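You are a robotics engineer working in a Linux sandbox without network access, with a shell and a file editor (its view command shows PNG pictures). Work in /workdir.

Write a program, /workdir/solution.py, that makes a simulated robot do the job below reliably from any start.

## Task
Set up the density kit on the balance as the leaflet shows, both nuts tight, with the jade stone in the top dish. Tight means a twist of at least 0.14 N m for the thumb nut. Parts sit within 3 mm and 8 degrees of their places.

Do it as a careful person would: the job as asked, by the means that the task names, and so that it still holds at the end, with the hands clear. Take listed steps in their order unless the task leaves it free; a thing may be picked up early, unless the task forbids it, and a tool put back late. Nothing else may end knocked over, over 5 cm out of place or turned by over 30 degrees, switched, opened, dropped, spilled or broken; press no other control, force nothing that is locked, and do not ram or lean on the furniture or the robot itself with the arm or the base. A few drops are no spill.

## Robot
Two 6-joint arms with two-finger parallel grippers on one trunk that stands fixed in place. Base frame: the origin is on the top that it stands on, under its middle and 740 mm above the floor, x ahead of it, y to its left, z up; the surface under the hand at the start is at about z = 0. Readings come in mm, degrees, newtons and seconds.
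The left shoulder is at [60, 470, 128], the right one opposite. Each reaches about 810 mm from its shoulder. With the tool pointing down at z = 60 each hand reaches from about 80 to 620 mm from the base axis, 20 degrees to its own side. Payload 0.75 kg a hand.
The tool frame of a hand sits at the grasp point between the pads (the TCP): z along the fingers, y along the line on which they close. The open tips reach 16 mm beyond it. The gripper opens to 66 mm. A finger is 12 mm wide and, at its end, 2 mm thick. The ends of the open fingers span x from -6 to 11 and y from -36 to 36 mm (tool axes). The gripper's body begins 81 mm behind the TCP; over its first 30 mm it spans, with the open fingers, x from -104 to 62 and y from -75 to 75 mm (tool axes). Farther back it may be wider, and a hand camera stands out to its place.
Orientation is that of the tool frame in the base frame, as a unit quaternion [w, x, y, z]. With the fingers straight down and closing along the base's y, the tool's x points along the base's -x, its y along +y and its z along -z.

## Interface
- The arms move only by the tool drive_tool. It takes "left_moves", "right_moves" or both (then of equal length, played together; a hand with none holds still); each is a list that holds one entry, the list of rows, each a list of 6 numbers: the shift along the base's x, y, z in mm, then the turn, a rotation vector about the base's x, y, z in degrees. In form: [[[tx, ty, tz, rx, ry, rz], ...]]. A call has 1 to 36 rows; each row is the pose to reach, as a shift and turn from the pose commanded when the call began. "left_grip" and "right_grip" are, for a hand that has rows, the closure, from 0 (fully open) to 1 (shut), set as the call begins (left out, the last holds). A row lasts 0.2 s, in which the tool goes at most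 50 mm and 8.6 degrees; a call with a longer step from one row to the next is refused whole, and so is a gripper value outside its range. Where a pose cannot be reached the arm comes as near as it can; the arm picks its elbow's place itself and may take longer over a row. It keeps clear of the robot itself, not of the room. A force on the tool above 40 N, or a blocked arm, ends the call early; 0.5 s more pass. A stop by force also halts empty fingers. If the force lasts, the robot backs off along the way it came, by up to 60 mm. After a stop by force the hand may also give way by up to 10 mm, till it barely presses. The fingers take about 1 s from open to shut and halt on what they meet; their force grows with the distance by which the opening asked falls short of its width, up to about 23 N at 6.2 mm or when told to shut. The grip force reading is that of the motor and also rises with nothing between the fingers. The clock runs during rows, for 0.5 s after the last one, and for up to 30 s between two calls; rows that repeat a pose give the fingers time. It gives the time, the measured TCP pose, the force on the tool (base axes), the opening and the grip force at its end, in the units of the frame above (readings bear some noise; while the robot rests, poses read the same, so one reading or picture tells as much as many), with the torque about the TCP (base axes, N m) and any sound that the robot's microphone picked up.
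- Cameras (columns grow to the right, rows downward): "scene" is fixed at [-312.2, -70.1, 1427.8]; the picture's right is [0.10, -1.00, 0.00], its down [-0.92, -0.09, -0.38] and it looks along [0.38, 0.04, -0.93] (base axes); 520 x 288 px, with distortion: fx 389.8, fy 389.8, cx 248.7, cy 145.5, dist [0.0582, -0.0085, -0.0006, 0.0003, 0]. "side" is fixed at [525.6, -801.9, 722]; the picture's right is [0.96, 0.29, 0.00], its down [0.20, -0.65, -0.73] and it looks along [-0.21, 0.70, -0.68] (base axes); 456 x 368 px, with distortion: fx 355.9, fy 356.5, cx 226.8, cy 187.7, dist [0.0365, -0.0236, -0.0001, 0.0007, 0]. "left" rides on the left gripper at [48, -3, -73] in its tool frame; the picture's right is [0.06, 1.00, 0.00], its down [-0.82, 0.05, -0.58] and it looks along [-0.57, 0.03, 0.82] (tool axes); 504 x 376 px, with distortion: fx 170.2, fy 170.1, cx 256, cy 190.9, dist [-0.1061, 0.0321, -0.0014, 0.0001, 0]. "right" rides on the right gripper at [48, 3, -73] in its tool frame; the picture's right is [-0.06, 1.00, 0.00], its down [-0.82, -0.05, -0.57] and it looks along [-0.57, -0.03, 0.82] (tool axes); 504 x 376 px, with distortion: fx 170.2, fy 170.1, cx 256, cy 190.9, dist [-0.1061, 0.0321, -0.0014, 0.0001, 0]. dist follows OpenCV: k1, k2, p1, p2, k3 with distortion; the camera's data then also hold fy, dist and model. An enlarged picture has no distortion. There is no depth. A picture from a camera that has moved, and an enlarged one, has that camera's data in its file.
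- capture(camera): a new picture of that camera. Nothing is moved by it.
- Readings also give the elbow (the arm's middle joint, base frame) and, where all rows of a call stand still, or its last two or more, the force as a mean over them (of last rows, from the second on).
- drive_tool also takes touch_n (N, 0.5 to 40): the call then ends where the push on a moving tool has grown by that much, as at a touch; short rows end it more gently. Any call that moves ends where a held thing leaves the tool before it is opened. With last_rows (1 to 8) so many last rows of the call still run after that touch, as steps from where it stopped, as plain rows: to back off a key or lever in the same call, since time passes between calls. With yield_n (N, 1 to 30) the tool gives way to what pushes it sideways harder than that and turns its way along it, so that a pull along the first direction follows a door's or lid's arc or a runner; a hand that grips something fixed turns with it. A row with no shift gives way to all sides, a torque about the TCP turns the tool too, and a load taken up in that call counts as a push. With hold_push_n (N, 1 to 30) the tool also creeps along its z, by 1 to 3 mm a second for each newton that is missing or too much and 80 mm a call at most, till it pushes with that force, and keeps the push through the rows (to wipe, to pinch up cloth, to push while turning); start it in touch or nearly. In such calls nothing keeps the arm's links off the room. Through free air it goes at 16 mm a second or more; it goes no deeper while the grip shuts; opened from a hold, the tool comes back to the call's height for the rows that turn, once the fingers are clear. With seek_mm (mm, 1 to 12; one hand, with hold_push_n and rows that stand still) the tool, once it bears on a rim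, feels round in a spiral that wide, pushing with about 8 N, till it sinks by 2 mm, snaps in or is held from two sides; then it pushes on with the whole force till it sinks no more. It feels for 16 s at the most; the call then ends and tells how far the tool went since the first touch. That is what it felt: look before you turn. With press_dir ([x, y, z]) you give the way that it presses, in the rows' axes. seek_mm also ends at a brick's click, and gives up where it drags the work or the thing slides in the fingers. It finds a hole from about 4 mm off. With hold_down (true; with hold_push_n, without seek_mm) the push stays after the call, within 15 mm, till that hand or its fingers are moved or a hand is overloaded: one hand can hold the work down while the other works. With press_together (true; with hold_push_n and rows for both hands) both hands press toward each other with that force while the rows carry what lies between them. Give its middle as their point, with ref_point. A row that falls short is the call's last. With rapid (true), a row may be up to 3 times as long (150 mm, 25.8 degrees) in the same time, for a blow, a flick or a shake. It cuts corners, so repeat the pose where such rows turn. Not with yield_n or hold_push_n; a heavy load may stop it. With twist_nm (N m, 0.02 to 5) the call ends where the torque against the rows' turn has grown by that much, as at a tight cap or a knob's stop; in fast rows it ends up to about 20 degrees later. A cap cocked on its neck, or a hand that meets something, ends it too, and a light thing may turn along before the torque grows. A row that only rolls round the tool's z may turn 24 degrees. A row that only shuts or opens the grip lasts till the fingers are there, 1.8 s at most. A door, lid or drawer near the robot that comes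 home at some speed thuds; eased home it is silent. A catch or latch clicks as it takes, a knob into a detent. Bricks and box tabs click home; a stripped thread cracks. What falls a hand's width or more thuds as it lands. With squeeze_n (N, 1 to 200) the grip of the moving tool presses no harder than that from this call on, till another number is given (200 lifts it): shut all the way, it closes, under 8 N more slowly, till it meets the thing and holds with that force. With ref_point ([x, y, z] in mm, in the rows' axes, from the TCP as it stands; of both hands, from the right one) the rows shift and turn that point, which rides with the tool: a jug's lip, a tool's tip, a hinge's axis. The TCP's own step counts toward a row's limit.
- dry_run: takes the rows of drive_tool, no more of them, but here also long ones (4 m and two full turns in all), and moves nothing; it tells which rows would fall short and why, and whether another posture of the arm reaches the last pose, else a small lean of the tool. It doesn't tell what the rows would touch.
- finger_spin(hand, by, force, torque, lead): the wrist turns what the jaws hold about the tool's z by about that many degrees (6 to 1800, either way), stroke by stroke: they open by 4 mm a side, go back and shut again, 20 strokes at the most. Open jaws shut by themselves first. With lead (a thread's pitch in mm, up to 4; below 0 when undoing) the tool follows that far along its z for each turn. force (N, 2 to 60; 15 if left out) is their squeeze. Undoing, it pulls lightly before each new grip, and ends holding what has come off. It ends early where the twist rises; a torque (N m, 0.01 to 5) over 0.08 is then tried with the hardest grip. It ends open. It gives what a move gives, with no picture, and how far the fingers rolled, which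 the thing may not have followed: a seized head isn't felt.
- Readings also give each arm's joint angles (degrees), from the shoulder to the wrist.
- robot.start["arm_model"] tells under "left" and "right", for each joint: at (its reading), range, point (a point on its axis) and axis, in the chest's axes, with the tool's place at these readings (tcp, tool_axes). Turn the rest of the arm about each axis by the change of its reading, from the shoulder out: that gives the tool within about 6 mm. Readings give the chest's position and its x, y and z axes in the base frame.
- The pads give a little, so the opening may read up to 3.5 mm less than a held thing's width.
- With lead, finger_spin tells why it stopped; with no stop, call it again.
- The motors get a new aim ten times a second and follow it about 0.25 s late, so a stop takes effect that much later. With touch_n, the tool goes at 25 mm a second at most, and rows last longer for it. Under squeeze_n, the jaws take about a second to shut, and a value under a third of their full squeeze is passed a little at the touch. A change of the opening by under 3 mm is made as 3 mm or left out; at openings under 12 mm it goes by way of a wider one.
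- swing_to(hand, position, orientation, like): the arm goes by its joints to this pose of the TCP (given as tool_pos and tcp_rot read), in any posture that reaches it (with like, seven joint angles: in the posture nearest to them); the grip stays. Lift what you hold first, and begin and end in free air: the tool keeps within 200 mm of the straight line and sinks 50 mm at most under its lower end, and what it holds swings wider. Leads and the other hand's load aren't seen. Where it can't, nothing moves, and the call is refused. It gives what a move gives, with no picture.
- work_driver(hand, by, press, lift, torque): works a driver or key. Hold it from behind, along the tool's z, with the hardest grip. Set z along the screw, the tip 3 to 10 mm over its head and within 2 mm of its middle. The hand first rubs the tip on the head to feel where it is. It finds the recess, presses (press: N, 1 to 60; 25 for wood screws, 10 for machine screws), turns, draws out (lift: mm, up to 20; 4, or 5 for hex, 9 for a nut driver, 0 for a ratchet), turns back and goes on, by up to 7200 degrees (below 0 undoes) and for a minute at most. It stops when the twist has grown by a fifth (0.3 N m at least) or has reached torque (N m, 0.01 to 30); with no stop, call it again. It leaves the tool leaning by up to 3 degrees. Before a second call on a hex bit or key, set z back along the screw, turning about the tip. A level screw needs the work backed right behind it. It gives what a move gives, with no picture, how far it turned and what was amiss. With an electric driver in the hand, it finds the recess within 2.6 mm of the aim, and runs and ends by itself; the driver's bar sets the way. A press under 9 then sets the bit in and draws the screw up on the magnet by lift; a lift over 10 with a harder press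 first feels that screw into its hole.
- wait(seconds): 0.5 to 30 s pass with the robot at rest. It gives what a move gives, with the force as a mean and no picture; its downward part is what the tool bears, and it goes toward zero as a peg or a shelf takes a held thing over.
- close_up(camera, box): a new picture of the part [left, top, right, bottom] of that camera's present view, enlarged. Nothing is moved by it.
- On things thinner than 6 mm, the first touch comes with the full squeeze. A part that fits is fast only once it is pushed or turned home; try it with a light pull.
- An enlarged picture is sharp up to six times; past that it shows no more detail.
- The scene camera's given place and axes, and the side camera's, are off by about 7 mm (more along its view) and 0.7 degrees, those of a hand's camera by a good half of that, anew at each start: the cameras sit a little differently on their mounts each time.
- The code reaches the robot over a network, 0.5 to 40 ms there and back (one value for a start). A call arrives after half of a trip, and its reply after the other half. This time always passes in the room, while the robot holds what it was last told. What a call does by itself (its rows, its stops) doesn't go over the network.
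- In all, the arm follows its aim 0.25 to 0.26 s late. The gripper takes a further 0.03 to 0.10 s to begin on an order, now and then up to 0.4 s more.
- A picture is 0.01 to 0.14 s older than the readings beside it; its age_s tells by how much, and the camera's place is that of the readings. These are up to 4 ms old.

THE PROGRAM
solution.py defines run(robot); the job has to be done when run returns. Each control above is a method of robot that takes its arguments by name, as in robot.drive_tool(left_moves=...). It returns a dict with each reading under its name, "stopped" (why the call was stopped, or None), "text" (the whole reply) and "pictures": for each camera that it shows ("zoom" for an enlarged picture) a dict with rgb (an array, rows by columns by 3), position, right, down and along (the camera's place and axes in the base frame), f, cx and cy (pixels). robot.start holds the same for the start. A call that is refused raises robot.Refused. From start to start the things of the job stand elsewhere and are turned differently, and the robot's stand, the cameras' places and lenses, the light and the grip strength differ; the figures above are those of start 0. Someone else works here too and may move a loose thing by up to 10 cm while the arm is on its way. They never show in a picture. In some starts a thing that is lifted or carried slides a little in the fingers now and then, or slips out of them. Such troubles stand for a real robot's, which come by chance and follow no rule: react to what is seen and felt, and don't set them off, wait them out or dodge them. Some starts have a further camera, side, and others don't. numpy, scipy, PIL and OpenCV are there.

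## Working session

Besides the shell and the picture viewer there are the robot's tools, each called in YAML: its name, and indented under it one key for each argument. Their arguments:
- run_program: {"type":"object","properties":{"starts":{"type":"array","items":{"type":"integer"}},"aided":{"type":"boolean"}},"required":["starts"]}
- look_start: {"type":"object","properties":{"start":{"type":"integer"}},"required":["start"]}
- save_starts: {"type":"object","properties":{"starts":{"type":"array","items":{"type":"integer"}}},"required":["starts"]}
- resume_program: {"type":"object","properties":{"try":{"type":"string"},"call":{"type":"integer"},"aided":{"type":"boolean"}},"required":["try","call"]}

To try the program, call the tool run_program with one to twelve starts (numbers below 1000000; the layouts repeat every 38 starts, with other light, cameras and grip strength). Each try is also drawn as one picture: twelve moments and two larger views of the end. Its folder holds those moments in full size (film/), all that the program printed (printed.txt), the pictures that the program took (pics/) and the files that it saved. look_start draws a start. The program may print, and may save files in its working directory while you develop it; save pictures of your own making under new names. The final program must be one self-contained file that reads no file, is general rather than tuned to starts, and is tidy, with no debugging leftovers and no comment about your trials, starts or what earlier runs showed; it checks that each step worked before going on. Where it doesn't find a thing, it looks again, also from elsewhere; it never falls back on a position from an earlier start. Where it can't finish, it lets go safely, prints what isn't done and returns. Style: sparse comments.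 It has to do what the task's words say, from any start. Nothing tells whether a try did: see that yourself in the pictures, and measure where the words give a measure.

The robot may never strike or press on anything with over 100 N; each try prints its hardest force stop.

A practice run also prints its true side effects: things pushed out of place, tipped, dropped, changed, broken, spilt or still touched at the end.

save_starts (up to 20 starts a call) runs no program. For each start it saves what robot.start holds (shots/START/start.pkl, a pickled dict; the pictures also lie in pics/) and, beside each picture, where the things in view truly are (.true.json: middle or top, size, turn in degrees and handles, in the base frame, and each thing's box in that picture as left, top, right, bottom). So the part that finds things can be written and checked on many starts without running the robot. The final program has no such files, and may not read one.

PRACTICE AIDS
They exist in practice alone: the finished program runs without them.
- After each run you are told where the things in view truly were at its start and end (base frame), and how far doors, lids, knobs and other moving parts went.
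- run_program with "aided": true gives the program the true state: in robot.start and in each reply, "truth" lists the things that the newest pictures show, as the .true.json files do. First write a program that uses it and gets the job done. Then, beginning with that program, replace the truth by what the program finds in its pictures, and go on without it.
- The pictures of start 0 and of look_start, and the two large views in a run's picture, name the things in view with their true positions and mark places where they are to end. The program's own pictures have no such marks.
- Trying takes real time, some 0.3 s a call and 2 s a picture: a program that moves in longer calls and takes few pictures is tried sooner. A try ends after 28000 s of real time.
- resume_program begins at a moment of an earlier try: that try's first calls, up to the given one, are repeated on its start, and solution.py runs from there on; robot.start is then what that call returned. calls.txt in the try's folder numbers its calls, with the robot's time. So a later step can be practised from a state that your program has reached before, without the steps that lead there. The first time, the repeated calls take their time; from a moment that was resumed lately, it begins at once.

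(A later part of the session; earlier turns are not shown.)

```bash
cd /workdir && cat src/c_models.py src/d_belief.py
```

```text
# ---------------------------------------------------------------- the kit (origins at the feet)
def turned(*profile, clear=False, **more):
    s = Shape(clear)
    s.lathe(profile, **more)
    return s


def rectangle(x, y, z, a, b=None):
    return [(x + i * a, y + j * (b or a), z) for i, j in ((-1, -1), (1, -1), (1, 1), (-1, 1))]


def balance_shape():
    """The origin lies under the pin and the display faces -y."""
    s = Shape()
    knee, low = np.array([-74, 41.5]), np.array([-112, 19.6])
    s.hull([(x, y, z) for x in (-100, 100) for y, z in ((72, 3.8), (72, 41.5), knee, low, (-112, 3.8))])
    for y in (-58, 58):
        s.loop(rectangle(0, y, 41.5, 20.5, 4.6))
    s.lathe([(9, 41.5), (9, 52), (8, 53), (0, 53)])
    s.hull([p for a, z in ((6, 53), (6, 62.8), (4.8, 64)) for p in rectangle(0, 0, z, a)])
    d = unit(low - knee)
    s.loop([(x, *(knee + t * d)) for x, t in ((-90, 3.7), (90, 3.7), (90, 38.5), (-90, 38.5))], (0, d[1], -d[0]))
    return s


def frame_shape():
    s = Shape()
    for k in (-1, 1):
        s.box((k * 10.9, k * 92), (-8.8, 8.8), (0, 12), keep=lambda a, b: max(abs(a[0]), abs(b[0])) > 20)
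        s.lathe([(5, 12), (5, 128.6), (4.6, 129), (2.4, 129), (2.4, 150.3), (1.7, 151), (0, 151)], shift(k * 50))
        s.lathe([(3.5, 12), (3.5, 22), (2.5, 23), (0, 23)], shift(k * 79.7))
        for z, n in ((0, (0, -1)), (12, (0, 1))):
            s.circle(rz(90 - 90 * k), 14, z, (1, 0), n, arc=(39, 141))
    s.rod(14, 0, 12)
    s.loop(rectangle(0, 0, 12, 6.2))
    return s


def bridge_shape():
    s = Shape()
    s.box((-20, 20), (-62, 62), (34.2, 39))
    for k in (-1, 1):
        s.box((-20, 20), (k * 54.3, k * 62), (0, 34.2))
        s.lathe([(8.8, 39), (8.8, 55), (0, 55)], shift(0, k * 43.1))
        s.loop(rectangle(0, k * 43.1, 55, 4.2))
    s.lathe([(31, 34.2), (31, 45), (28, 45), (27, 44), (27, 39)], skip=(4,))
    return s


def post_shape():
    s = Shape()
    s.box((-4, 4), (-4, 4), (0, 78), keep=lambda a, b: not (a[1] == b[1] == 4 and a[2] == b[2] == 78))
    s.box((-4, 4), (4, 21.1), (70, 78), keep=lambda a, b: a[1] != b[1])
    s.lathe([(5.6, 70), (5.6, 78), (3.3, 78), (3.3, 70)], shift(0, 25), skip=(3,))
    return s


def bar_shape():
    s = Shape()
    s.box((-64, 64), (-16, 16), (0, 10))
    for x, r in ((-50, 2.9), (0, 11.6), (50, 2.9)):
        s.circle(shift(x), r, 10)
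    return s


def hanger_shape():
    s = turned((15, 102), (15, 111.5), (14.3, 112.2), (4, 112.2), (4, 118.2), (3.2, 119), (0, 119))
    s.lathe([(8.8, 0), (8.8, 7), (7.8, 7)])
    s.lathe([(1.4, 7), (1.4, 94)], skip=(0, 1))
    return s


def holder_shape():
    s = Shape()
    s.box((-85, 85), (-30, 30), (0, 19.6))
    s.box((-30, 85), (18.5, 30), (19.6, 120.5))
    s.box((-30, 85), (-26, 30), (120.5, 128))
    s.loop(rectangle(-64.2, -10, 19.6, 4.4))
    return s


def leaflet_shape():
    """The origin lies under the middle of the lower edge and the sheet leans back along +y."""
    s = Shape()
    s.hull([(x, y, z) for x in (-210, 210) for y, z in ((0, 0), (170, 265), (193, 0))], w=0)
    s.loop([(-210, 0, 1), (210, 0, 1), (210, 170, 265), (-210, 170, 265)], unit((0, -265, 170)))
    return s


def gripper_shapes():
    body = Shape()
    for xs, y, zs in (((-27, 27), 75, (-115, -81)), ((-35, 32), 32, (-215, -115)), ((-106, -30), 24, (-135, -80)),
                      ((27, 66), 17, (-102, -62))):
        body.box(xs, (-y, y), zs, w=0)
    cuts = ((-1.5, 9.5, 2, 16.1), (-7, 12.5, 10, 0), (-22, 24, 40, -48), (-22, 24, 42, -81))
    fingers = {k: Shape() for k in (-1, 1)}
    for k, finger in fingers.items():
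        finger.hull([(x, k * y, z) for x0, x1, thick, z in cuts for x in (x0, x1) for y in (0, thick)], w=0)
    return body, fingers


def fingertips_shape(width):
    """The fingers' edges that the hand's camera sees, in the tool's frame."""
    s = Shape(clear=True)
    a, b = np.array([9.015, 0.132, 16.127]), np.array([-0.974, -0.142, 15.322])
    da, db = np.array([0.181, 0.496, -1]), np.array([-0.367, 0.103, -1])
    for k in (-1, 1):
        for ends in ((a + 0.06 * (b - a), b + 0.06 * (a - b)), (a + da / 2, a + 30 * da), (b + db / 2, b + 45 * db)):
            s.line(*((np.array(ends) + (0, width / 2, 0)) * (1, k, 1)), (1, 0, -1), (-1, 0, 1))
    s.rod(1, -1, 0)
    return s


def room_shapes():
    """The table, the left wall, the wall ahead, the camera mast and the arms' feet."""
    table, mast, feet = Shape(), Shape(), Shape()
    table.box((-300, 900), (-800, 800), (-50, 0), w=0)
    walls = Shape()
    walls.box((-300, 900), (600, 700), (0, 900), w=0)
    walls.box((730, 900), (-800, 600), (0, 900), w=0)
    mast.rod(50, 0, 60)
    mast.rod(32, 60, 800)
    for y in (-470, 470):
        feet.rod(108, 0, 25, shift(60, y))
        feet.rod(72, 25, 170, shift(60, y))
    return table, walls, mast, feet


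def grasp(point, floor, azimuth, tilt):
    """The tool's pose with the point between its pads and its tips at the height floor or above.

    The tool points toward the azimuth as it tilts, with its camera on the low side."""
    t = np.radians(abs(tilt))
    depth = np.clip((point[2] - floor - 5.5 * np.sin(t)) / np.cos(t), 2.6, 12)
    height = max(point[2], floor + 5.5 * np.sin(t) + depth * np.cos(t))
    return shift(point[0], point[1], height) @ rz(azimuth) @ ry(180 - tilt) @ shift(-4, 0, depth - 16)


TILTS = (-35, -20, -10, 0, 10, 20, 30, 40, 50)


def round_grips(width, height, floor, best=15, tilts=TILTS):
    return [(grasp((0, 0, height), floor, 0, t), width, ((t - best) / 35) ** 2) for t in tilts]


def frame_grips():
    return [(grasp((50, 0, 116), 0, a + skew, t), 10, ((t - 10) / 35) ** 2 + abs(skew) / 20)
            for a in (-90, 90) for skew in (-25, 0, 25) for t in TILTS[:-1]]


def bridge_grips():
    return [(grasp((0, -43, 37), 26, a, t), 40, ((t - 15) / 35) ** 2 + (a < 0)) for a in (90, -90) for t in TILTS]


def bar_grips():
    return [(grasp((x, 0, 5), 1.5, 0, t), 32, ((t - 15) / 35) ** 2 + abs(x + 20) / 40)
            for x in (-20, 0) for t in TILTS]


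def post_grips():
    """By the head, to stand the post up."""
    return [(grasp((0, 0, 68), 0, a, t), 8, ((t - 20) / 35) ** 2 + 2 * (a < 0)) for a in (90, -90) for t in TILTS]


def lying_post_grips():
    """Across the shaft, to take it from the table."""
    return [(shift(z=z) @ rz(side) @ ry(90) @ rz(flip) @ ry(-t) @ shift(-4, 0, -13.4 - abs(t) / 30), 8,
             abs(t) / 25 + abs(z - 24) / 20)
            for side in (0, 90, 180, 270) for flip in (0, 180) for t in (-25, 0, 15, 30) for z in (24, 44)]


def kind(shape, period, grips=()):
    """A period of 0 marks a round thing, else it is the turn after which the thing looks the same."""
    return SimpleNamespace(shape=shape, period=period, grips=list(grips))


KINDS = {
    'balance': kind(balance_shape(), 360),
    'holder': kind(holder_shape(), 360),
    'leaflet': kind(leaflet_shape(), 360),
    'collar': kind(turned((20, 0), (20, 8.5), (19.5, 9), (10.4, 9), (9.6, 8.2), (9.6, 0), skip=(5,)), 0,
                   round_grips(40, 4.5, 1.5)),
    'frame': kind(frame_shape(), 180, frame_grips()),
    'weight': kind(turned((11, 0), (12, 1), (12, 11), (11, 12), (5, 12), (4, 11), (4, 0), skip=(6,)), 0,
                   round_grips(24, 6.5, 2)),
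    'bridge': kind(bridge_shape(), 180, bridge_grips()),
    'beaker': kind(turned((26, 0), (26, 70), (24, 70), clear=True), 0, round_grips(52, 52, 0)),
    'post': kind(post_shape(), 360, post_grips()),
    'thermometer': kind(turned((2.3, 0), (2.3, 68), (4.9, 68), (4.9, 83.2), (4.1, 84), (0, 84), skip=(1,)), 0,
                        round_grips(10, 77, 70.5, 25)),
    'bar': kind(bar_shape(), 180, bar_grips()),
    'nut': kind(turned((7, 0), (7, 4), (11, 4), (11, 12.4), (10.4, 13), (2.85, 13), (2.85, 5), skip=(6,)), 0,
                round_grips(22, 8.5, 2.5, 5)),
    'hanger': kind(hanger_shape(), 0, round_grips(30, 107.5, 103.5, 25, TILTS + (58,))),
    'dish': kind(turned((9.8, 0), (9.8, 7), (15.8, 8), (17, 9.2), (17, 16.4), (16.4, 17), (15.5, 17), (14, 15.5),
                        (14, 12), skip=(8,)), 0, round_grips(34, 13, 6, 25, TILTS + (58,))),
    'jade': kind(turned((10.5, 0), (10.5, 6), (9.2, 10), (6, 12.9), (0, 14), skip=(1, 2, 3)), 0,
                 round_grips(21, 6, 3, 10)),
}
BODY, FINGERS = gripper_shapes()
ROOM = room_shapes()


# ---------------------------------------------------------------- what is known: one Kalman filter over a tree of poses
class Belief:
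    def __init__(self):
        self.P, self.nodes = np.zeros((0, 0)), []

    def claim(self, cov):
        n = len(self.P)
        self.P = np.pad(self.P, (0, 6))
        self.P[n:, n:] = cov
        return slice(n, n + 6)

    def between(self, node, base):
        """How the state's errors twist the node, in its own frame, against the base."""
        return adjoint(inv(node.pose)) @ (node.rates() - (base.rates() if base else 0))

    def doubt(self, node, base=None):
        J = self.between(node, base)
        return J @ self.P @ J.T

    def learn(self, J, H, pull):
        """Take in a measurement of J times the error, with the information H and the information vector pull."""
        PJ = self.P @ J.T
        K = PJ @ np.linalg.inv(np.eye(len(H)) + H @ J @ PJ)
        self.P -= K @ H @ PJ.T
        self.P = (self.P + self.P.T) / 2
        step = K @ pull
        for node in self.nodes:
            node.nudge(step)

    def pin(self, node, base, wanted, sigma):
        """Take in that the node stands at the pose wanted on the base."""
        H = np.linalg.inv(spread(*sigma))
        self.learn(self.between(node, base), H, H @ untwist(inv(node.on(base)) @ wanted))

    def rewrite(self, slot, J):
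        A = np.eye(len(self.P))
        A[slot] = J
        self.P = A @ self.P @ A.T

    def blur(self, slot, cov, keep=1.0):
        self.P[slot] *= keep
        self.P[:, slot] *= keep
        self.P[slot, slot] += cov


class Node:
    def __init__(self, belief, parent, local, cov):
        self.belief, self.parent, self.local, self.slot = belief, parent, local, belief.claim(cov)
        belief.nodes.append(self)

    @property
    def pose(self):
        return self.parent.pose @ self.local if self.parent else self.local

    def on(self, base):
        return inv(base.pose) @ self.pose if base else self.pose

    def rates(self):
        J = self.parent.rates() if self.parent else np.zeros((6, len(self.belief.P)))
        J[:, self.slot] += adjoint(self.pose)
        return J

    def nudge(self, step):
        self.local = self.local @ twist(step[self.slot])

    def hang_on(self, parent):
        self.belief.rewrite(self.slot, self.belief.between(self, parent))
        self.parent, self.local = parent, self.on(parent)

    def put(self, parent, local, cov):
        self.parent, self.local = parent, local
        self.belief.blur(self.slot, cov, 0.0)

    def loosen(self, cov):
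        self.belief.blur(self.slot, cov)


class Thing(Node):
    def __init__(self, belief, name):
        super().__init__(belief, None, np.eye(4), np.eye(6))
        self.name, self.kind = name, KINDS[name]
        self.shape, self.found, self.done = self.kind.shape, False, False

    def turns(self):
        """The turns that leave it looking the same."""
        return [rz(a) for a in range(0, 360, self.kind.period or 15)]

    def relabel(self, S):
        J = np.zeros((6, len(self.belief.P)))
        J[:, self.slot] = adjoint(inv(S))
        self.belief.rewrite(self.slot, J)
        self.local = self.local @ S

    def rides_on(self, node):
        return self.parent is node or isinstance(self.parent, Thing) and self.parent.rides_on(node)


class Hand:
    """The tool's true pose: the joints as read, with fixed offsets and some play that changes with the posture."""
    PLAY = spread(0.06, 0.12, 0.15, 0.15, 0.2, 0.12)

    def __init__(self, belief, base, q):
        self.belief, self.base, self.q = belief, base, q
        J = jacobian(base, q)[:3]
        self.slot = belief.claim(np.linalg.inv(np.eye(6) / 1.9 ** 2 + J.T @ J / 12 ** 2))
        self.play_slot = belief.claim(self.PLAY)
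        self.offset, self.play = np.zeros(6), np.zeros(6)
        self.nudge(np.zeros(len(belief.P)))
        belief.nodes.append(self)

    @property
    def error(self):
        return self.offset + self.play

    def rates(self):
        J = np.zeros((6, len(self.belief.P)))
        J[:, self.slot] = J[:, self.play_slot] = adjoint(pose(self.pose[:3, 3])) @ jacobian(self.base, self.q + self.error)
        return J

    def nudge(self, step):
        self.offset, self.play = self.offset + step[self.slot], self.play + step[self.play_slot]
        self.pose = fk(self.base, self.q + self.error)

    def read(self, q):
        keep = np.exp(-(norm(q - self.q) + 0.15) / 45)
        self.belief.blur(self.play_slot, (1 - keep * keep) * self.PLAY, keep)
        self.q, self.play = q, keep * self.play
        self.pose = fk(self.base, q + self.error)
```

```bash
cd /workdir && cat src/e_arm.py src/f_plan.py src/g_eyes.py
```

```text
# ---------------------------------------------------------------- driving the soft arms
class Trouble(Exception):
    pass


def gravity(base, q):
    """The torques (N m) that the arm's own weight puts on its joints."""
    F = chain(base, q)
    torque = np.zeros(6)
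    for k, centre, mass in ((1, (30, 0, 210), 0.8), (2, (0, 0, 105), 0.32), (3, (0, 0, -50), 0.41),
                            (4, (0, 0, 45), 0.12), (5, (-12, 0, 100), 0.75)):
        for j in range(1, k + 1):
            (x, y, _), axis = apply(F[k], centre) - F[j][:3, 3], F[j][:3, (2, 1, 1, 2, 1, 2)[j]]
            torque[j] += 0.00981 * mass * (x * axis[1] - y * axis[0])
    return torque


class Lag:
    """How far each joint's aim has to lead it: sag, friction and a passing drift, learnt from every free move."""
    DRIFT = np.array([0.08, 0.12, 0.22, 0.1, 0.15, 0.12])

    def __init__(self):
        self.x = np.array([(0, 0, 0.19, 0, 0), (-0.15, -0.14, 0.55, 0.085, 0), (-0.1, -0.08, 0.2, 0.06, 0),
                           (0, -0.6, 0.17, 0.2, 0), (0.05, -0.4, 0.26, 0.2, 0), (0, 0, 0.22, 0, 0)])
        self.P = np.array([spread(0.15, s, 0.1, s / 2, d)
                           for s, d in zip((0, 0.04, 0.04, 0.3, 0.4, 0), self.DRIFT)])

    @staticmethod
    def terms(load, way):
        return np.stack([np.ones(6), load, way, way * np.abs(load), np.ones(6)], 1)

    def lead(self, load, way):
        return (self.terms(load, way) * self.x).sum(1)

    def learn(self, load, way, seen):
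        for j, h in enumerate(self.terms(load, way)):
            x, P = self.x[j], self.P[j]
            x[4] *= 0.7
            P[4] *= 0.7
            P[:, 4] *= 0.7
            P += spread(0.025, 0, 0.005, 0, 0.71 * self.DRIFT[j])
            if way[j]:
                gain = P @ h / (h @ P @ h + 0.12 ** 2)
                x += gain * np.clip(seen[j] - h @ x, -1.2, 1.2)
                P -= np.outer(gain, h @ P)


class Arm:
    JITTER = np.array([0.12, 0.15, 0.16, 0.17, 0.2, 0.16])

    def __init__(self, robot, belief, side):
        self.robot, self.side, self.sign = robot, side, 1 if side == 'left' else -1
        self.base = np.array([60, 470 * self.sign, 128.0])
        self.reply, self.width = robot.start, robot.start[side + '_grip_width']
        self.aim = self.read_pose(robot.start)
        self.hand = Hand(belief, self.base, ik(self.base, self.aim))
        self.lag, self.held = Lag(), None
        self.wide = Picture(robot.start['pictures'][side])
        self.camera = Node(belief, self.hand, inv(self.aim) @ self.wide.given, spread(3, 3, 6, 0.4, 0.4, 0.4))

    def read_pose(self, reply):
        return from_quat(reply[self.side + '_tool_pos'], reply[self.side + '_tcp_rot'])

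    @property
    def q(self):
        """The joints' true angles, as far as they are known."""
        return self.hand.q + self.hand.error

    def take(self, reply):
        if self.side + '_tool_pos' not in reply:
            return
        self.reply, self.width = reply, reply[self.side + '_grip_width']
        q = ik(self.base, self.read_pose(reply), self.hand.q)
        if q is None:
            q = np.array(reply[self.side + '_joint angles'])[[0, 1, 3, 4, 5, 6]]
            q[[0, 3, 5]] *= -self.sign
        self.hand.read(q)

    def joints(self, T):
        return ik(self.base, T, self.q)

    def aim_for(self, q, way):
        read = q - self.hand.error
        read = read + self.lag.lead(gravity(self.base, read), way)
        read[2] = max(read[2], 17)
        return fk(self.base, np.clip(read, Q_LOW, Q_HIGH))

    def send(self, aims, **options):
        """Play the commanded poses, in as few calls as the tool allows; gives the reason for a stop."""
        aims = list(aims)
        for _ in range(40):
            rows, last = [], np.zeros(6)
            while aims and len(rows) < 36 and norm(last[3:]) < 140:
                row = diff(aims[0], self.aim)
                share = max(norm(row[:3] - last[:3]) / 48, norm(row[3:] - last[3:]) / 8.3)
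                if share > 1:
                    row = last + (row - last) / np.ceil(share)
                else:
                    aims.pop(0)
                rows.append(row)
                last = row
            reply = self.robot.drive_tool(**{self.side + '_moves': [np.round(rows, 4).tolist()]}, **options)
            self.aim = moved(self.aim, last)
            self.take(reply)
            if reply['stopped']:
                self.aim = self.read_pose(reply)
                return reply['stopped']
            if not aims:
                break
        return None

    def follow(self, path, pace=1.0, free=True, rest=2, **options):
        """Run through the true joint angles of the path, leading each joint by its lag."""
        path = np.array([self.q] + list(path))
        poses = [fk(self.base, q) for q in path]
        steps = [diff(b, a) for a, b in zip(poses, poses[1:])]
        length = np.r_[0, np.cumsum([max(norm(d[:3]) / 36, norm(d[3:]) / 7.2, np.abs(dq).max() / 7.2, 1e-6) / pace
                                     for d, dq in zip(steps, np.diff(path, axis=0))])]
        n = max(1, int(np.ceil(length[-1] + min(length[-1], 2.5) - 0.3)))
        speed = np.minimum(np.minimum(np.arange(n) + 1.0, 0.7 * (n - np.arange(n))), 3)
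        at = np.r_[0, np.cumsum(speed)] / speed.sum() * length[-1]
        points = np.array([np.interp(at, length, column) for column in path.T]).T
        idle = np.ptp(path, axis=0) < 0.04
        aims, way = [], np.zeros(6)
        for before, q in zip(points, points[1:]):
            way = np.where(idle, 0, np.where(np.abs(q - before) > 0.002, np.sign(q - before), way))
            if not aims:
                aims.append(self.aim_for(before, 0.6 * way))
            aims.append(self.aim_for(q, way))
        stopped = self.send(aims + aims[-1:] * rest, **options)
        if free and not stopped:
            q = self.hand.q
            self.lag.learn(gravity(self.base, q), way, ik(self.base, self.aim, q) - q)
        return stopped

    def line(self, T, start=None):
        """Joint angles along the straight way of the tool to the pose T."""
        start = self.hand.pose if start is None else start
        d = diff(T, start)
        n = int(max(norm(d[:3]) / 12, norm(d[3:]) / 5)) + 1
        path = [self.joints(moved(start, d * (i + 1) / n)) for i in range(n)]
        if any(q is None for q in path):
            raise Trouble('the %s arm does not reach that far' % self.side)
        return path

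    def correct(self, T, point, weights):
        """One small move of the few joints that bring the point, carried by the tool, best to where T has it."""
        now = self.hand.pose
        lever = adjoint(pose(now[:3, 3] - point))
        J = weights @ lever @ jacobian(self.base, self.q)
        miss = weights @ np.r_[apply(T @ inv(now), point) - point, diff(T, now)[3:]]
        noise = (J * J).sum(0) * self.JITTER ** 2
        best, least = None, 0.9 * miss @ miss
        for mask in range(1, 64):
            use = [j for j in range(6) if mask >> j & 1]
            dq = np.linalg.solve(J[:, use].T @ J[:, use] + 0.02 * np.eye(len(use)), J[:, use].T @ miss)
            cost = norm(miss - J[:, use] @ dq) ** 2 + 0.5 * noise[use].sum()
            if cost < least:
                best, least = (use, dq), cost
        if best:
            q = self.q
            q[best[0]] += best[1]
            self.follow([q], 0.4)
        return best is not None

    def relax(self):
        """Take the push off whatever the tool bears on."""
        self.send([self.aim_for(self.q, np.zeros(6))] * 2)

    def grip(self, width, **options):
        self.send([self.aim], **{self.side + '_grip': float(np.clip(1 - width / 66, 0, 1))}, **options)

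    def gripper(self, T=None, width=None):
        T, half = self.hand.pose if T is None else T, (self.width if width is None else width) / 2
        return [(BODY, T)] + [(FINGERS[k], T @ shift(y=k * half)) for k in (-1, 1)]


# ---------------------------------------------------------------- choosing postures, grips and ways
FOREARM = Shape()
FOREARM.rod(38, -30, 320)
NEVER = 1e3


def raised(T, height):
    return shift(z=height) @ T


def opening(width):
    return min(66.0, width + 18)


def strain(arm, q):
    """How awkward the posture is."""
    if q is None or q[2] < 31 or not 14 < q[4] < 121 or abs(q[3]) > 115 or abs(q[5]) > 165 or q[2] > 168:
        return NEVER
    elbow = arm.sign * (arm.base[1] + 306 * np.sin(np.radians(q[1] + 11.2)) * np.sin(np.radians(q[0])))
    if elbow > 535 or abs(q[0]) > 125:
        return NEVER
    return (max(0, 62 - q[2]) / 22) ** 2 + (max(0, 35 - q[4], q[4] - 105) / 14) ** 2 + (q[3] / 80) ** 2 + (q[5] / 170) ** 4


class Planner:
    def __init__(self, arms, things):
        self.arms, self.things = arms, things

    def other(self, arm):
        return self.arms[arm is self.arms[0]]

    def obstacles(self, arm, skip=(), partner=False):
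        out = [(s, np.eye(4)) for s in ROOM]
        out += [(t.shape, t.pose) for t in self.things if t.found and t not in skip and t is not arm.held]
        if partner:
            other = self.other(arm)
            out += other.gripper() + [(FOREARM, chain(other.base, other.q)[2])]
        return out

    @staticmethod
    def room(parts, obstacles, limit):
        for a, A in parts:
            for b, B in obstacles:
                limit = gap(a, A, b, B, limit)
                if limit <= 0:
                    return limit
        return limit

    def crowding(self, arm, T, width, rise, obstacles):
        """How tight it is for the gripper at the pose T and on the way straight up from it."""
        body, fingers = 20.0, 6.0
        for height in np.linspace(0, rise, int(rise / 30) + 2):
            parts = arm.gripper(raised(T, height), width)
            body = self.room(parts[:1], obstacles, body)
            fingers = self.room([(s, raised(S, 5 * (height == 0))) for s, S in parts[1:]], obstacles, fingers)
            if body < 5 or fingers < 2:
                return NEVER
        if self.room([(FOREARM, chain(arm.base, arm.joints(T))[2])], obstacles, 20) < 20:
            return NEVER
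        return ((20 - body) / 9) ** 2 + ((6 - fingers) / 2.5) ** 2

    @staticmethod
    def effort(arm, T, rise):
        low = strain(arm, ik(arm.base, T))
        return NEVER if low == NEVER else 0.6 * low + 0.4 * strain(arm, ik(arm.base, raised(T, rise)))

    def best_pose(self, arm, poses, G, width, rise, obstacles, limit=50.0):
        """Of the poses of a thing, the cost and index of the best one for the grip G."""
        best = limit, None
        for cost, k in sorted((self.effort(arm, X @ G, rise), k) for k, X in enumerate(poses)):
            if cost >= best[0]:
                break
            cost += self.crowding(arm, poses[k] @ G, width, rise, obstacles)
            best = min(best, (cost, k), key=lambda c: c[0])
        return best

    def holds(self, thing, poses, grips, rise, spare):
        """For each arm and grip that will do at one of the poses: the cost and the index of that pose."""
        out = {}
        for arm in self.arms:
            obstacles = self.obstacles(arm, [thing])
            for i, (G, width, _) in enumerate(grips):
                cost, k = self.best_pose(arm, poses, G, min(66, width + spare), rise, obstacles, 15.0)
                if k is not None:
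                    out[arm, i] = cost, k
        return out

    def spots(self, thing, arms, count=10):
        """Free places on the table, those first that the arms reach with ease."""
        P = thing.shape.skin()[0] @ thing.pose[:3, :3].T
        pad = Shape()
        pad.rod(np.hypot(P[:, 0], P[:, 1]).max() + 25, 1, 60)
        obstacles = self.obstacles(arms[0], [thing])[1:]
        grid = [(x, y) for x in range(90, 541, 30) for y in range(-420, 421, 30)]
        out = []
        for x, y in sorted(grid, key=lambda p: sum((norm(p - arm.base[:2]) - 380) ** 2 for arm in arms)):
            if all(np.hypot(x - a, y - b) > 50 for a, b in out) and self.room([(pad, shift(x, y))], obstacles, 5) > 4:
                out.append((x, y))
                if len(out) == count:
                    break
        return out

    def stopover(self, thing, rest, grips, first, second):
        """Where to put the thing down so that a hold of first brings it and one of second takes it on.

        Both map (arm, grip index) to a cost; rest is the thing's pose on the table, but for its place."""
        best = NEVER, None, None
        yaws = [rz(a) @ rest for a in range(0, 360, 30)]
        for a, b in ((a, b) for a in self.arms for b in self.arms):
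            ends = [sorted((c, i) for (arm, i), c in end.items() if arm is mine)[:4] for end, mine in ((first, a), (second, b))]
            if not all(ends) or ends[0][0][0] + ends[1][0][0] >= best[0]:
                continue
            obstacles = self.obstacles(a, [thing])
            for x, y in self.spots(thing, (a, b)):
                for Y in yaws if thing.kind.period else yaws[:1]:
                    poses = [shift(x, y) @ Y @ S for S in thing.turns()]
                    total, legs = 0, []
                    for end, arm, later in ((ends[0], a, ends[1][0][0]), (ends[1], b, 0)):
                        leg = best[0] - total - later, None, None
                        for cost, i in end:
                            if cost < leg[0]:
                                G, width, _ = grips[i]
                                more, k = self.best_pose(arm, poses, G, opening(width), 45, obstacles, min(leg[0] - cost, 15))
                                leg = leg if k is None else (cost + more, i, k)
                        if leg[1] is None:
                            break
                        total += leg[0]
                        legs.append(leg)
                    else:
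                        best = total + 0.1, (a, legs[0][1]), poses[legs[0][2]]
        return best

    def meeting(self, giver, G1, G2, thing):
        """The cost and pose of the thing in the air at which the giver, holding it by G1, offers it for the grip G2."""
        taker = self.other(giver)
        for back in (0, 25):
            if self.room(giver.gripper(G1, 28), taker.gripper(G2 @ shift(z=-back), 28), 10) < 10:
                return NEVER, None
        down, across = unit(G1[:3, 2] + G2[:3, 2]), unit(G2[:3, 2] - G1[:3, 2]) * giver.sign
        level = inv(pose((G1[:3, 3] + G2[:3, 3]) / 2, np.c_[np.cross(across, -down), across, -down]))
        poses = [shift(x, y, z) @ rz(yaw) @ ry(pitch) @ rx(roll) @ level for x in (220, 320, 400) for y in (-80, 80)
                 for z in (150, 260) for yaw in (-25, 0, 25) for pitch in (-25, 0) for roll in (-15, 15)]
        obstacles = self.obstacles(giver, [thing])
        costs = [strain(giver, ik(giver.base, X @ G1)) + strain(taker, ik(taker.base, X @ G2)) for X in poses]
        for k in np.argsort(costs)[:40]:
            X = poses[k]
            parts = giver.gripper(X @ G1) + taker.gripper(X @ G2) + [(thing.shape, X)]
            if costs[k] < 20 and self.room(parts, obstacles, 40) >= 40:
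                return costs[k], X
        return NEVER, None

    def view(self, arm, point, distance, taken=()):
        """A pose from which the hand's camera sees the point, unlike the poses taken."""
        obstacles, options = self.obstacles(arm), []
        for azimuth in range(0, 360, 20):
            for tilt in (-10, 5, 20, 35, 50):
                R = rz(azimuth) @ ry(180 - tilt)
                T = pose(point) @ R @ ry(-12) @ shift(z=-distance) @ ry(12) @ shift(-48, 0, 73)
                alike = sum(max(0, 1 - norm(diff(T, S)[3:]) / 90) for S in taken)
                options.append((strain(arm, ik(arm.base, T)) + 6 * alike + (tilt / 70) ** 2, T))
        for cost, T in sorted(options, key=lambda o: o[0]):
            if cost < NEVER and self.room(arm.gripper(T, 66), obstacles, 35) >= 35:
                return T
        return None

    def way(self, arm, T):
        """Joint angles along a clear way to the pose T."""
        start, goal = arm.q, ik(arm.base, T)
        if goal is None:
            raise Trouble('the %s arm does not reach that far' % arm.side)
        obstacles = self.obstacles(arm, partner=True)
        ends = [(fk(arm.base, q)[:3, 3], self.free(arm, q, obstacles, 30)) for q in (start, goal)]

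        def worst(path, floor):
            least = 0.0
            for q in sorted(path, key=lambda q: fk(arm.base, q)[2, 3]):
                p = fk(arm.base, q)[:3, 3]
                need = min([30] + [room - 3 + 0.15 * norm(p - at) for at, room in ends])
                least = min(least, self.free(arm, q, obstacles, need) - need if need > 0 else 0)
                if least <= floor:
                    break
            return least

        best = -15.0, None
        for vias in self.detours(arm, start, goal):
            path = self.sample(arm, [start] + vias + [goal])
            if all(strain(arm, q) < NEVER or min(norm(q - start), norm(q - goal)) < 25 for q in path):
                best = max(best, (worst(path, best[0]), path), key=lambda b: b[0])
                if best[0] == 0:
                    break
        if best[1] is None:
            raise Trouble('the %s arm finds no clear way' % arm.side)
        return best[1]

    def free(self, arm, q, obstacles, limit):
        F = chain(arm.base, q)
        parts = arm.gripper(F[6]) + [(FOREARM, F[2])]
        if arm.held:
            parts.append((arm.held.shape, F[6] @ arm.held.local))
        return self.room(parts, obstacles, limit)

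    @staticmethod
    def sample(arm, corners):
        path = []
        for a, b in zip(corners, corners[1:]):
            n = int(max(norm(diff(fk(arm.base, a), fk(arm.base, b))[:3]) / 18, np.abs(b - a).max() / 4)) + 1
            path += list(np.linspace(a, b, n + 1)[1:])
        return path

    @staticmethod
    def detours(arm, start, goal):
        def above(q, height):
            T = fk(arm.base, q)
            inward = unit(np.r_[arm.base[:2] - T[:2, 3], 0])
            for pull in (0, 20, 45, 75, 110, 150, -40, -90):
                up = ik(arm.base, pose(pull * inward) @ raised(T, height))
                if strain(arm, up) < NEVER:
                    return [up]
            return []

        yield []
        z = [fk(arm.base, q)[2, 3] for q in (start, goal)]
        for top in max(z) + np.array([0, 40, 90, 150]):
            yield above(start, top - z[0]) + above(goal, top - z[1])
        chance = np.random.default_rng(0)
        for _ in range(150):
            a, b = above(start, chance.uniform(10, 150)), above(goal, chance.uniform(10, 150))
            middle = (start + goal) / 2 + chance.normal(0, (12, 15, 20, 15, 15, 25)) - (0, 12, 0, 0, 0, 0)
            yield a + [middle] + b


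# ---------------------------------------------------------------- seeing
class Eyes:
    def __init__(self, robot, belief, arms, things):
        self.robot, self.belief, self.arms, self.things = robot, belief, arms, things
        self.wide = Picture(robot.start['pictures']['scene'])
        self.camera, self.side = Node(belief, None, self.wide.given, spread(7, 7, 14, 0.7, 0.7, 0.7)), 'scene'

    def picture(self, owner, points=None):
        """A picture from the camera of an arm or of the scene, enlarged round the points if they are given."""
        wide, box = owner.wide, None
        if points is not None:
            size = np.array([wide.w, wide.h], float)
            u = np.clip(wide.project(apply(inv(owner.camera.pose), points)), 0, size)
            share = max(((u.max(0) - u.min(0) + 8) / size).max(), 1 / 6)
            corner = np.clip((u.max(0) + u.min(0) - share * size) / 2, 0, (1 - share) * size)
            box = np.r_[corner, corner + share * size].tolist() if share < 0.8 else None
        reply = self.robot.close_up(camera=owner.side, box=box) if box else self.robot.capture(camera=owner.side)
        if owner in self.arms:
            owner.take(reply)
        return Picture(reply['pictures']['zoom' if box else owner.side])

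    def screens(self, owner, skip=None):
        """What may stand in the camera's way."""
        out = [(t.shape, t.pose) for t in self.things if t.found and t is not skip]
        for arm in self.arms:
            out += arm.gripper()[arm is owner:]
        return out

    def measure(self, node, shape, pic, owner, screens, wider=None):
        cov = 2 * self.belief.doubt(node, owner.camera) + spread(0.3, 0.3, 0.3, 0.2, 0.2, 0.2)
        cov = cov if wider is None else cov + wider
        found = fit([(pic, owner.camera.pose, screens)], [(shape, np.eye(4))], node.pose, cov)
        if found:
            found.pull = (found.H + np.linalg.inv(cov)) @ untwist(inv(node.pose) @ found.T)
        return found

    def accept(self, node, found, owner):
        """Take in a fit, trusting it no further than the shapes are right."""
        to_eye = inv(node.pose) @ owner.camera.pose[:, 3]
        model = spread(0.05, 0.05, 0.05, 0.06, 0.06, 0.06)
        model[:3, :3] += 0.003 ** 2 * np.outer(to_eye[:3], to_eye[:3])
        cap = np.linalg.inv(np.eye(6) + found.H @ model)
        self.belief.learn(self.belief.between(node, owner.camera), cap @ found.H, cap @ found.pull)

    def match(self, thing, pic, owner, wider=None):
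        """Fit the thing in the picture: True, False, or None where too little of it shows."""
        found = self.measure(thing, thing.shape, pic, owner, self.screens(owner, thing), wider)
        if found is None or found.count < 14:
            return None
        if found.score < 0.42 or found.odd > 25:
            return False
        if wider is not None:
            thing.loosen(wider)
        self.accept(thing, found, owner)
        return True

    def calibrate(self, arm):
        """Find the camera's place on the hand from the fingers in its picture."""
        found = self.measure(arm.hand, fingertips_shape(arm.width), self.picture(arm), arm, [])
        if found and found.score > 0.5:
            self.accept(arm.hand, found, arm)
            return True
        return False
```

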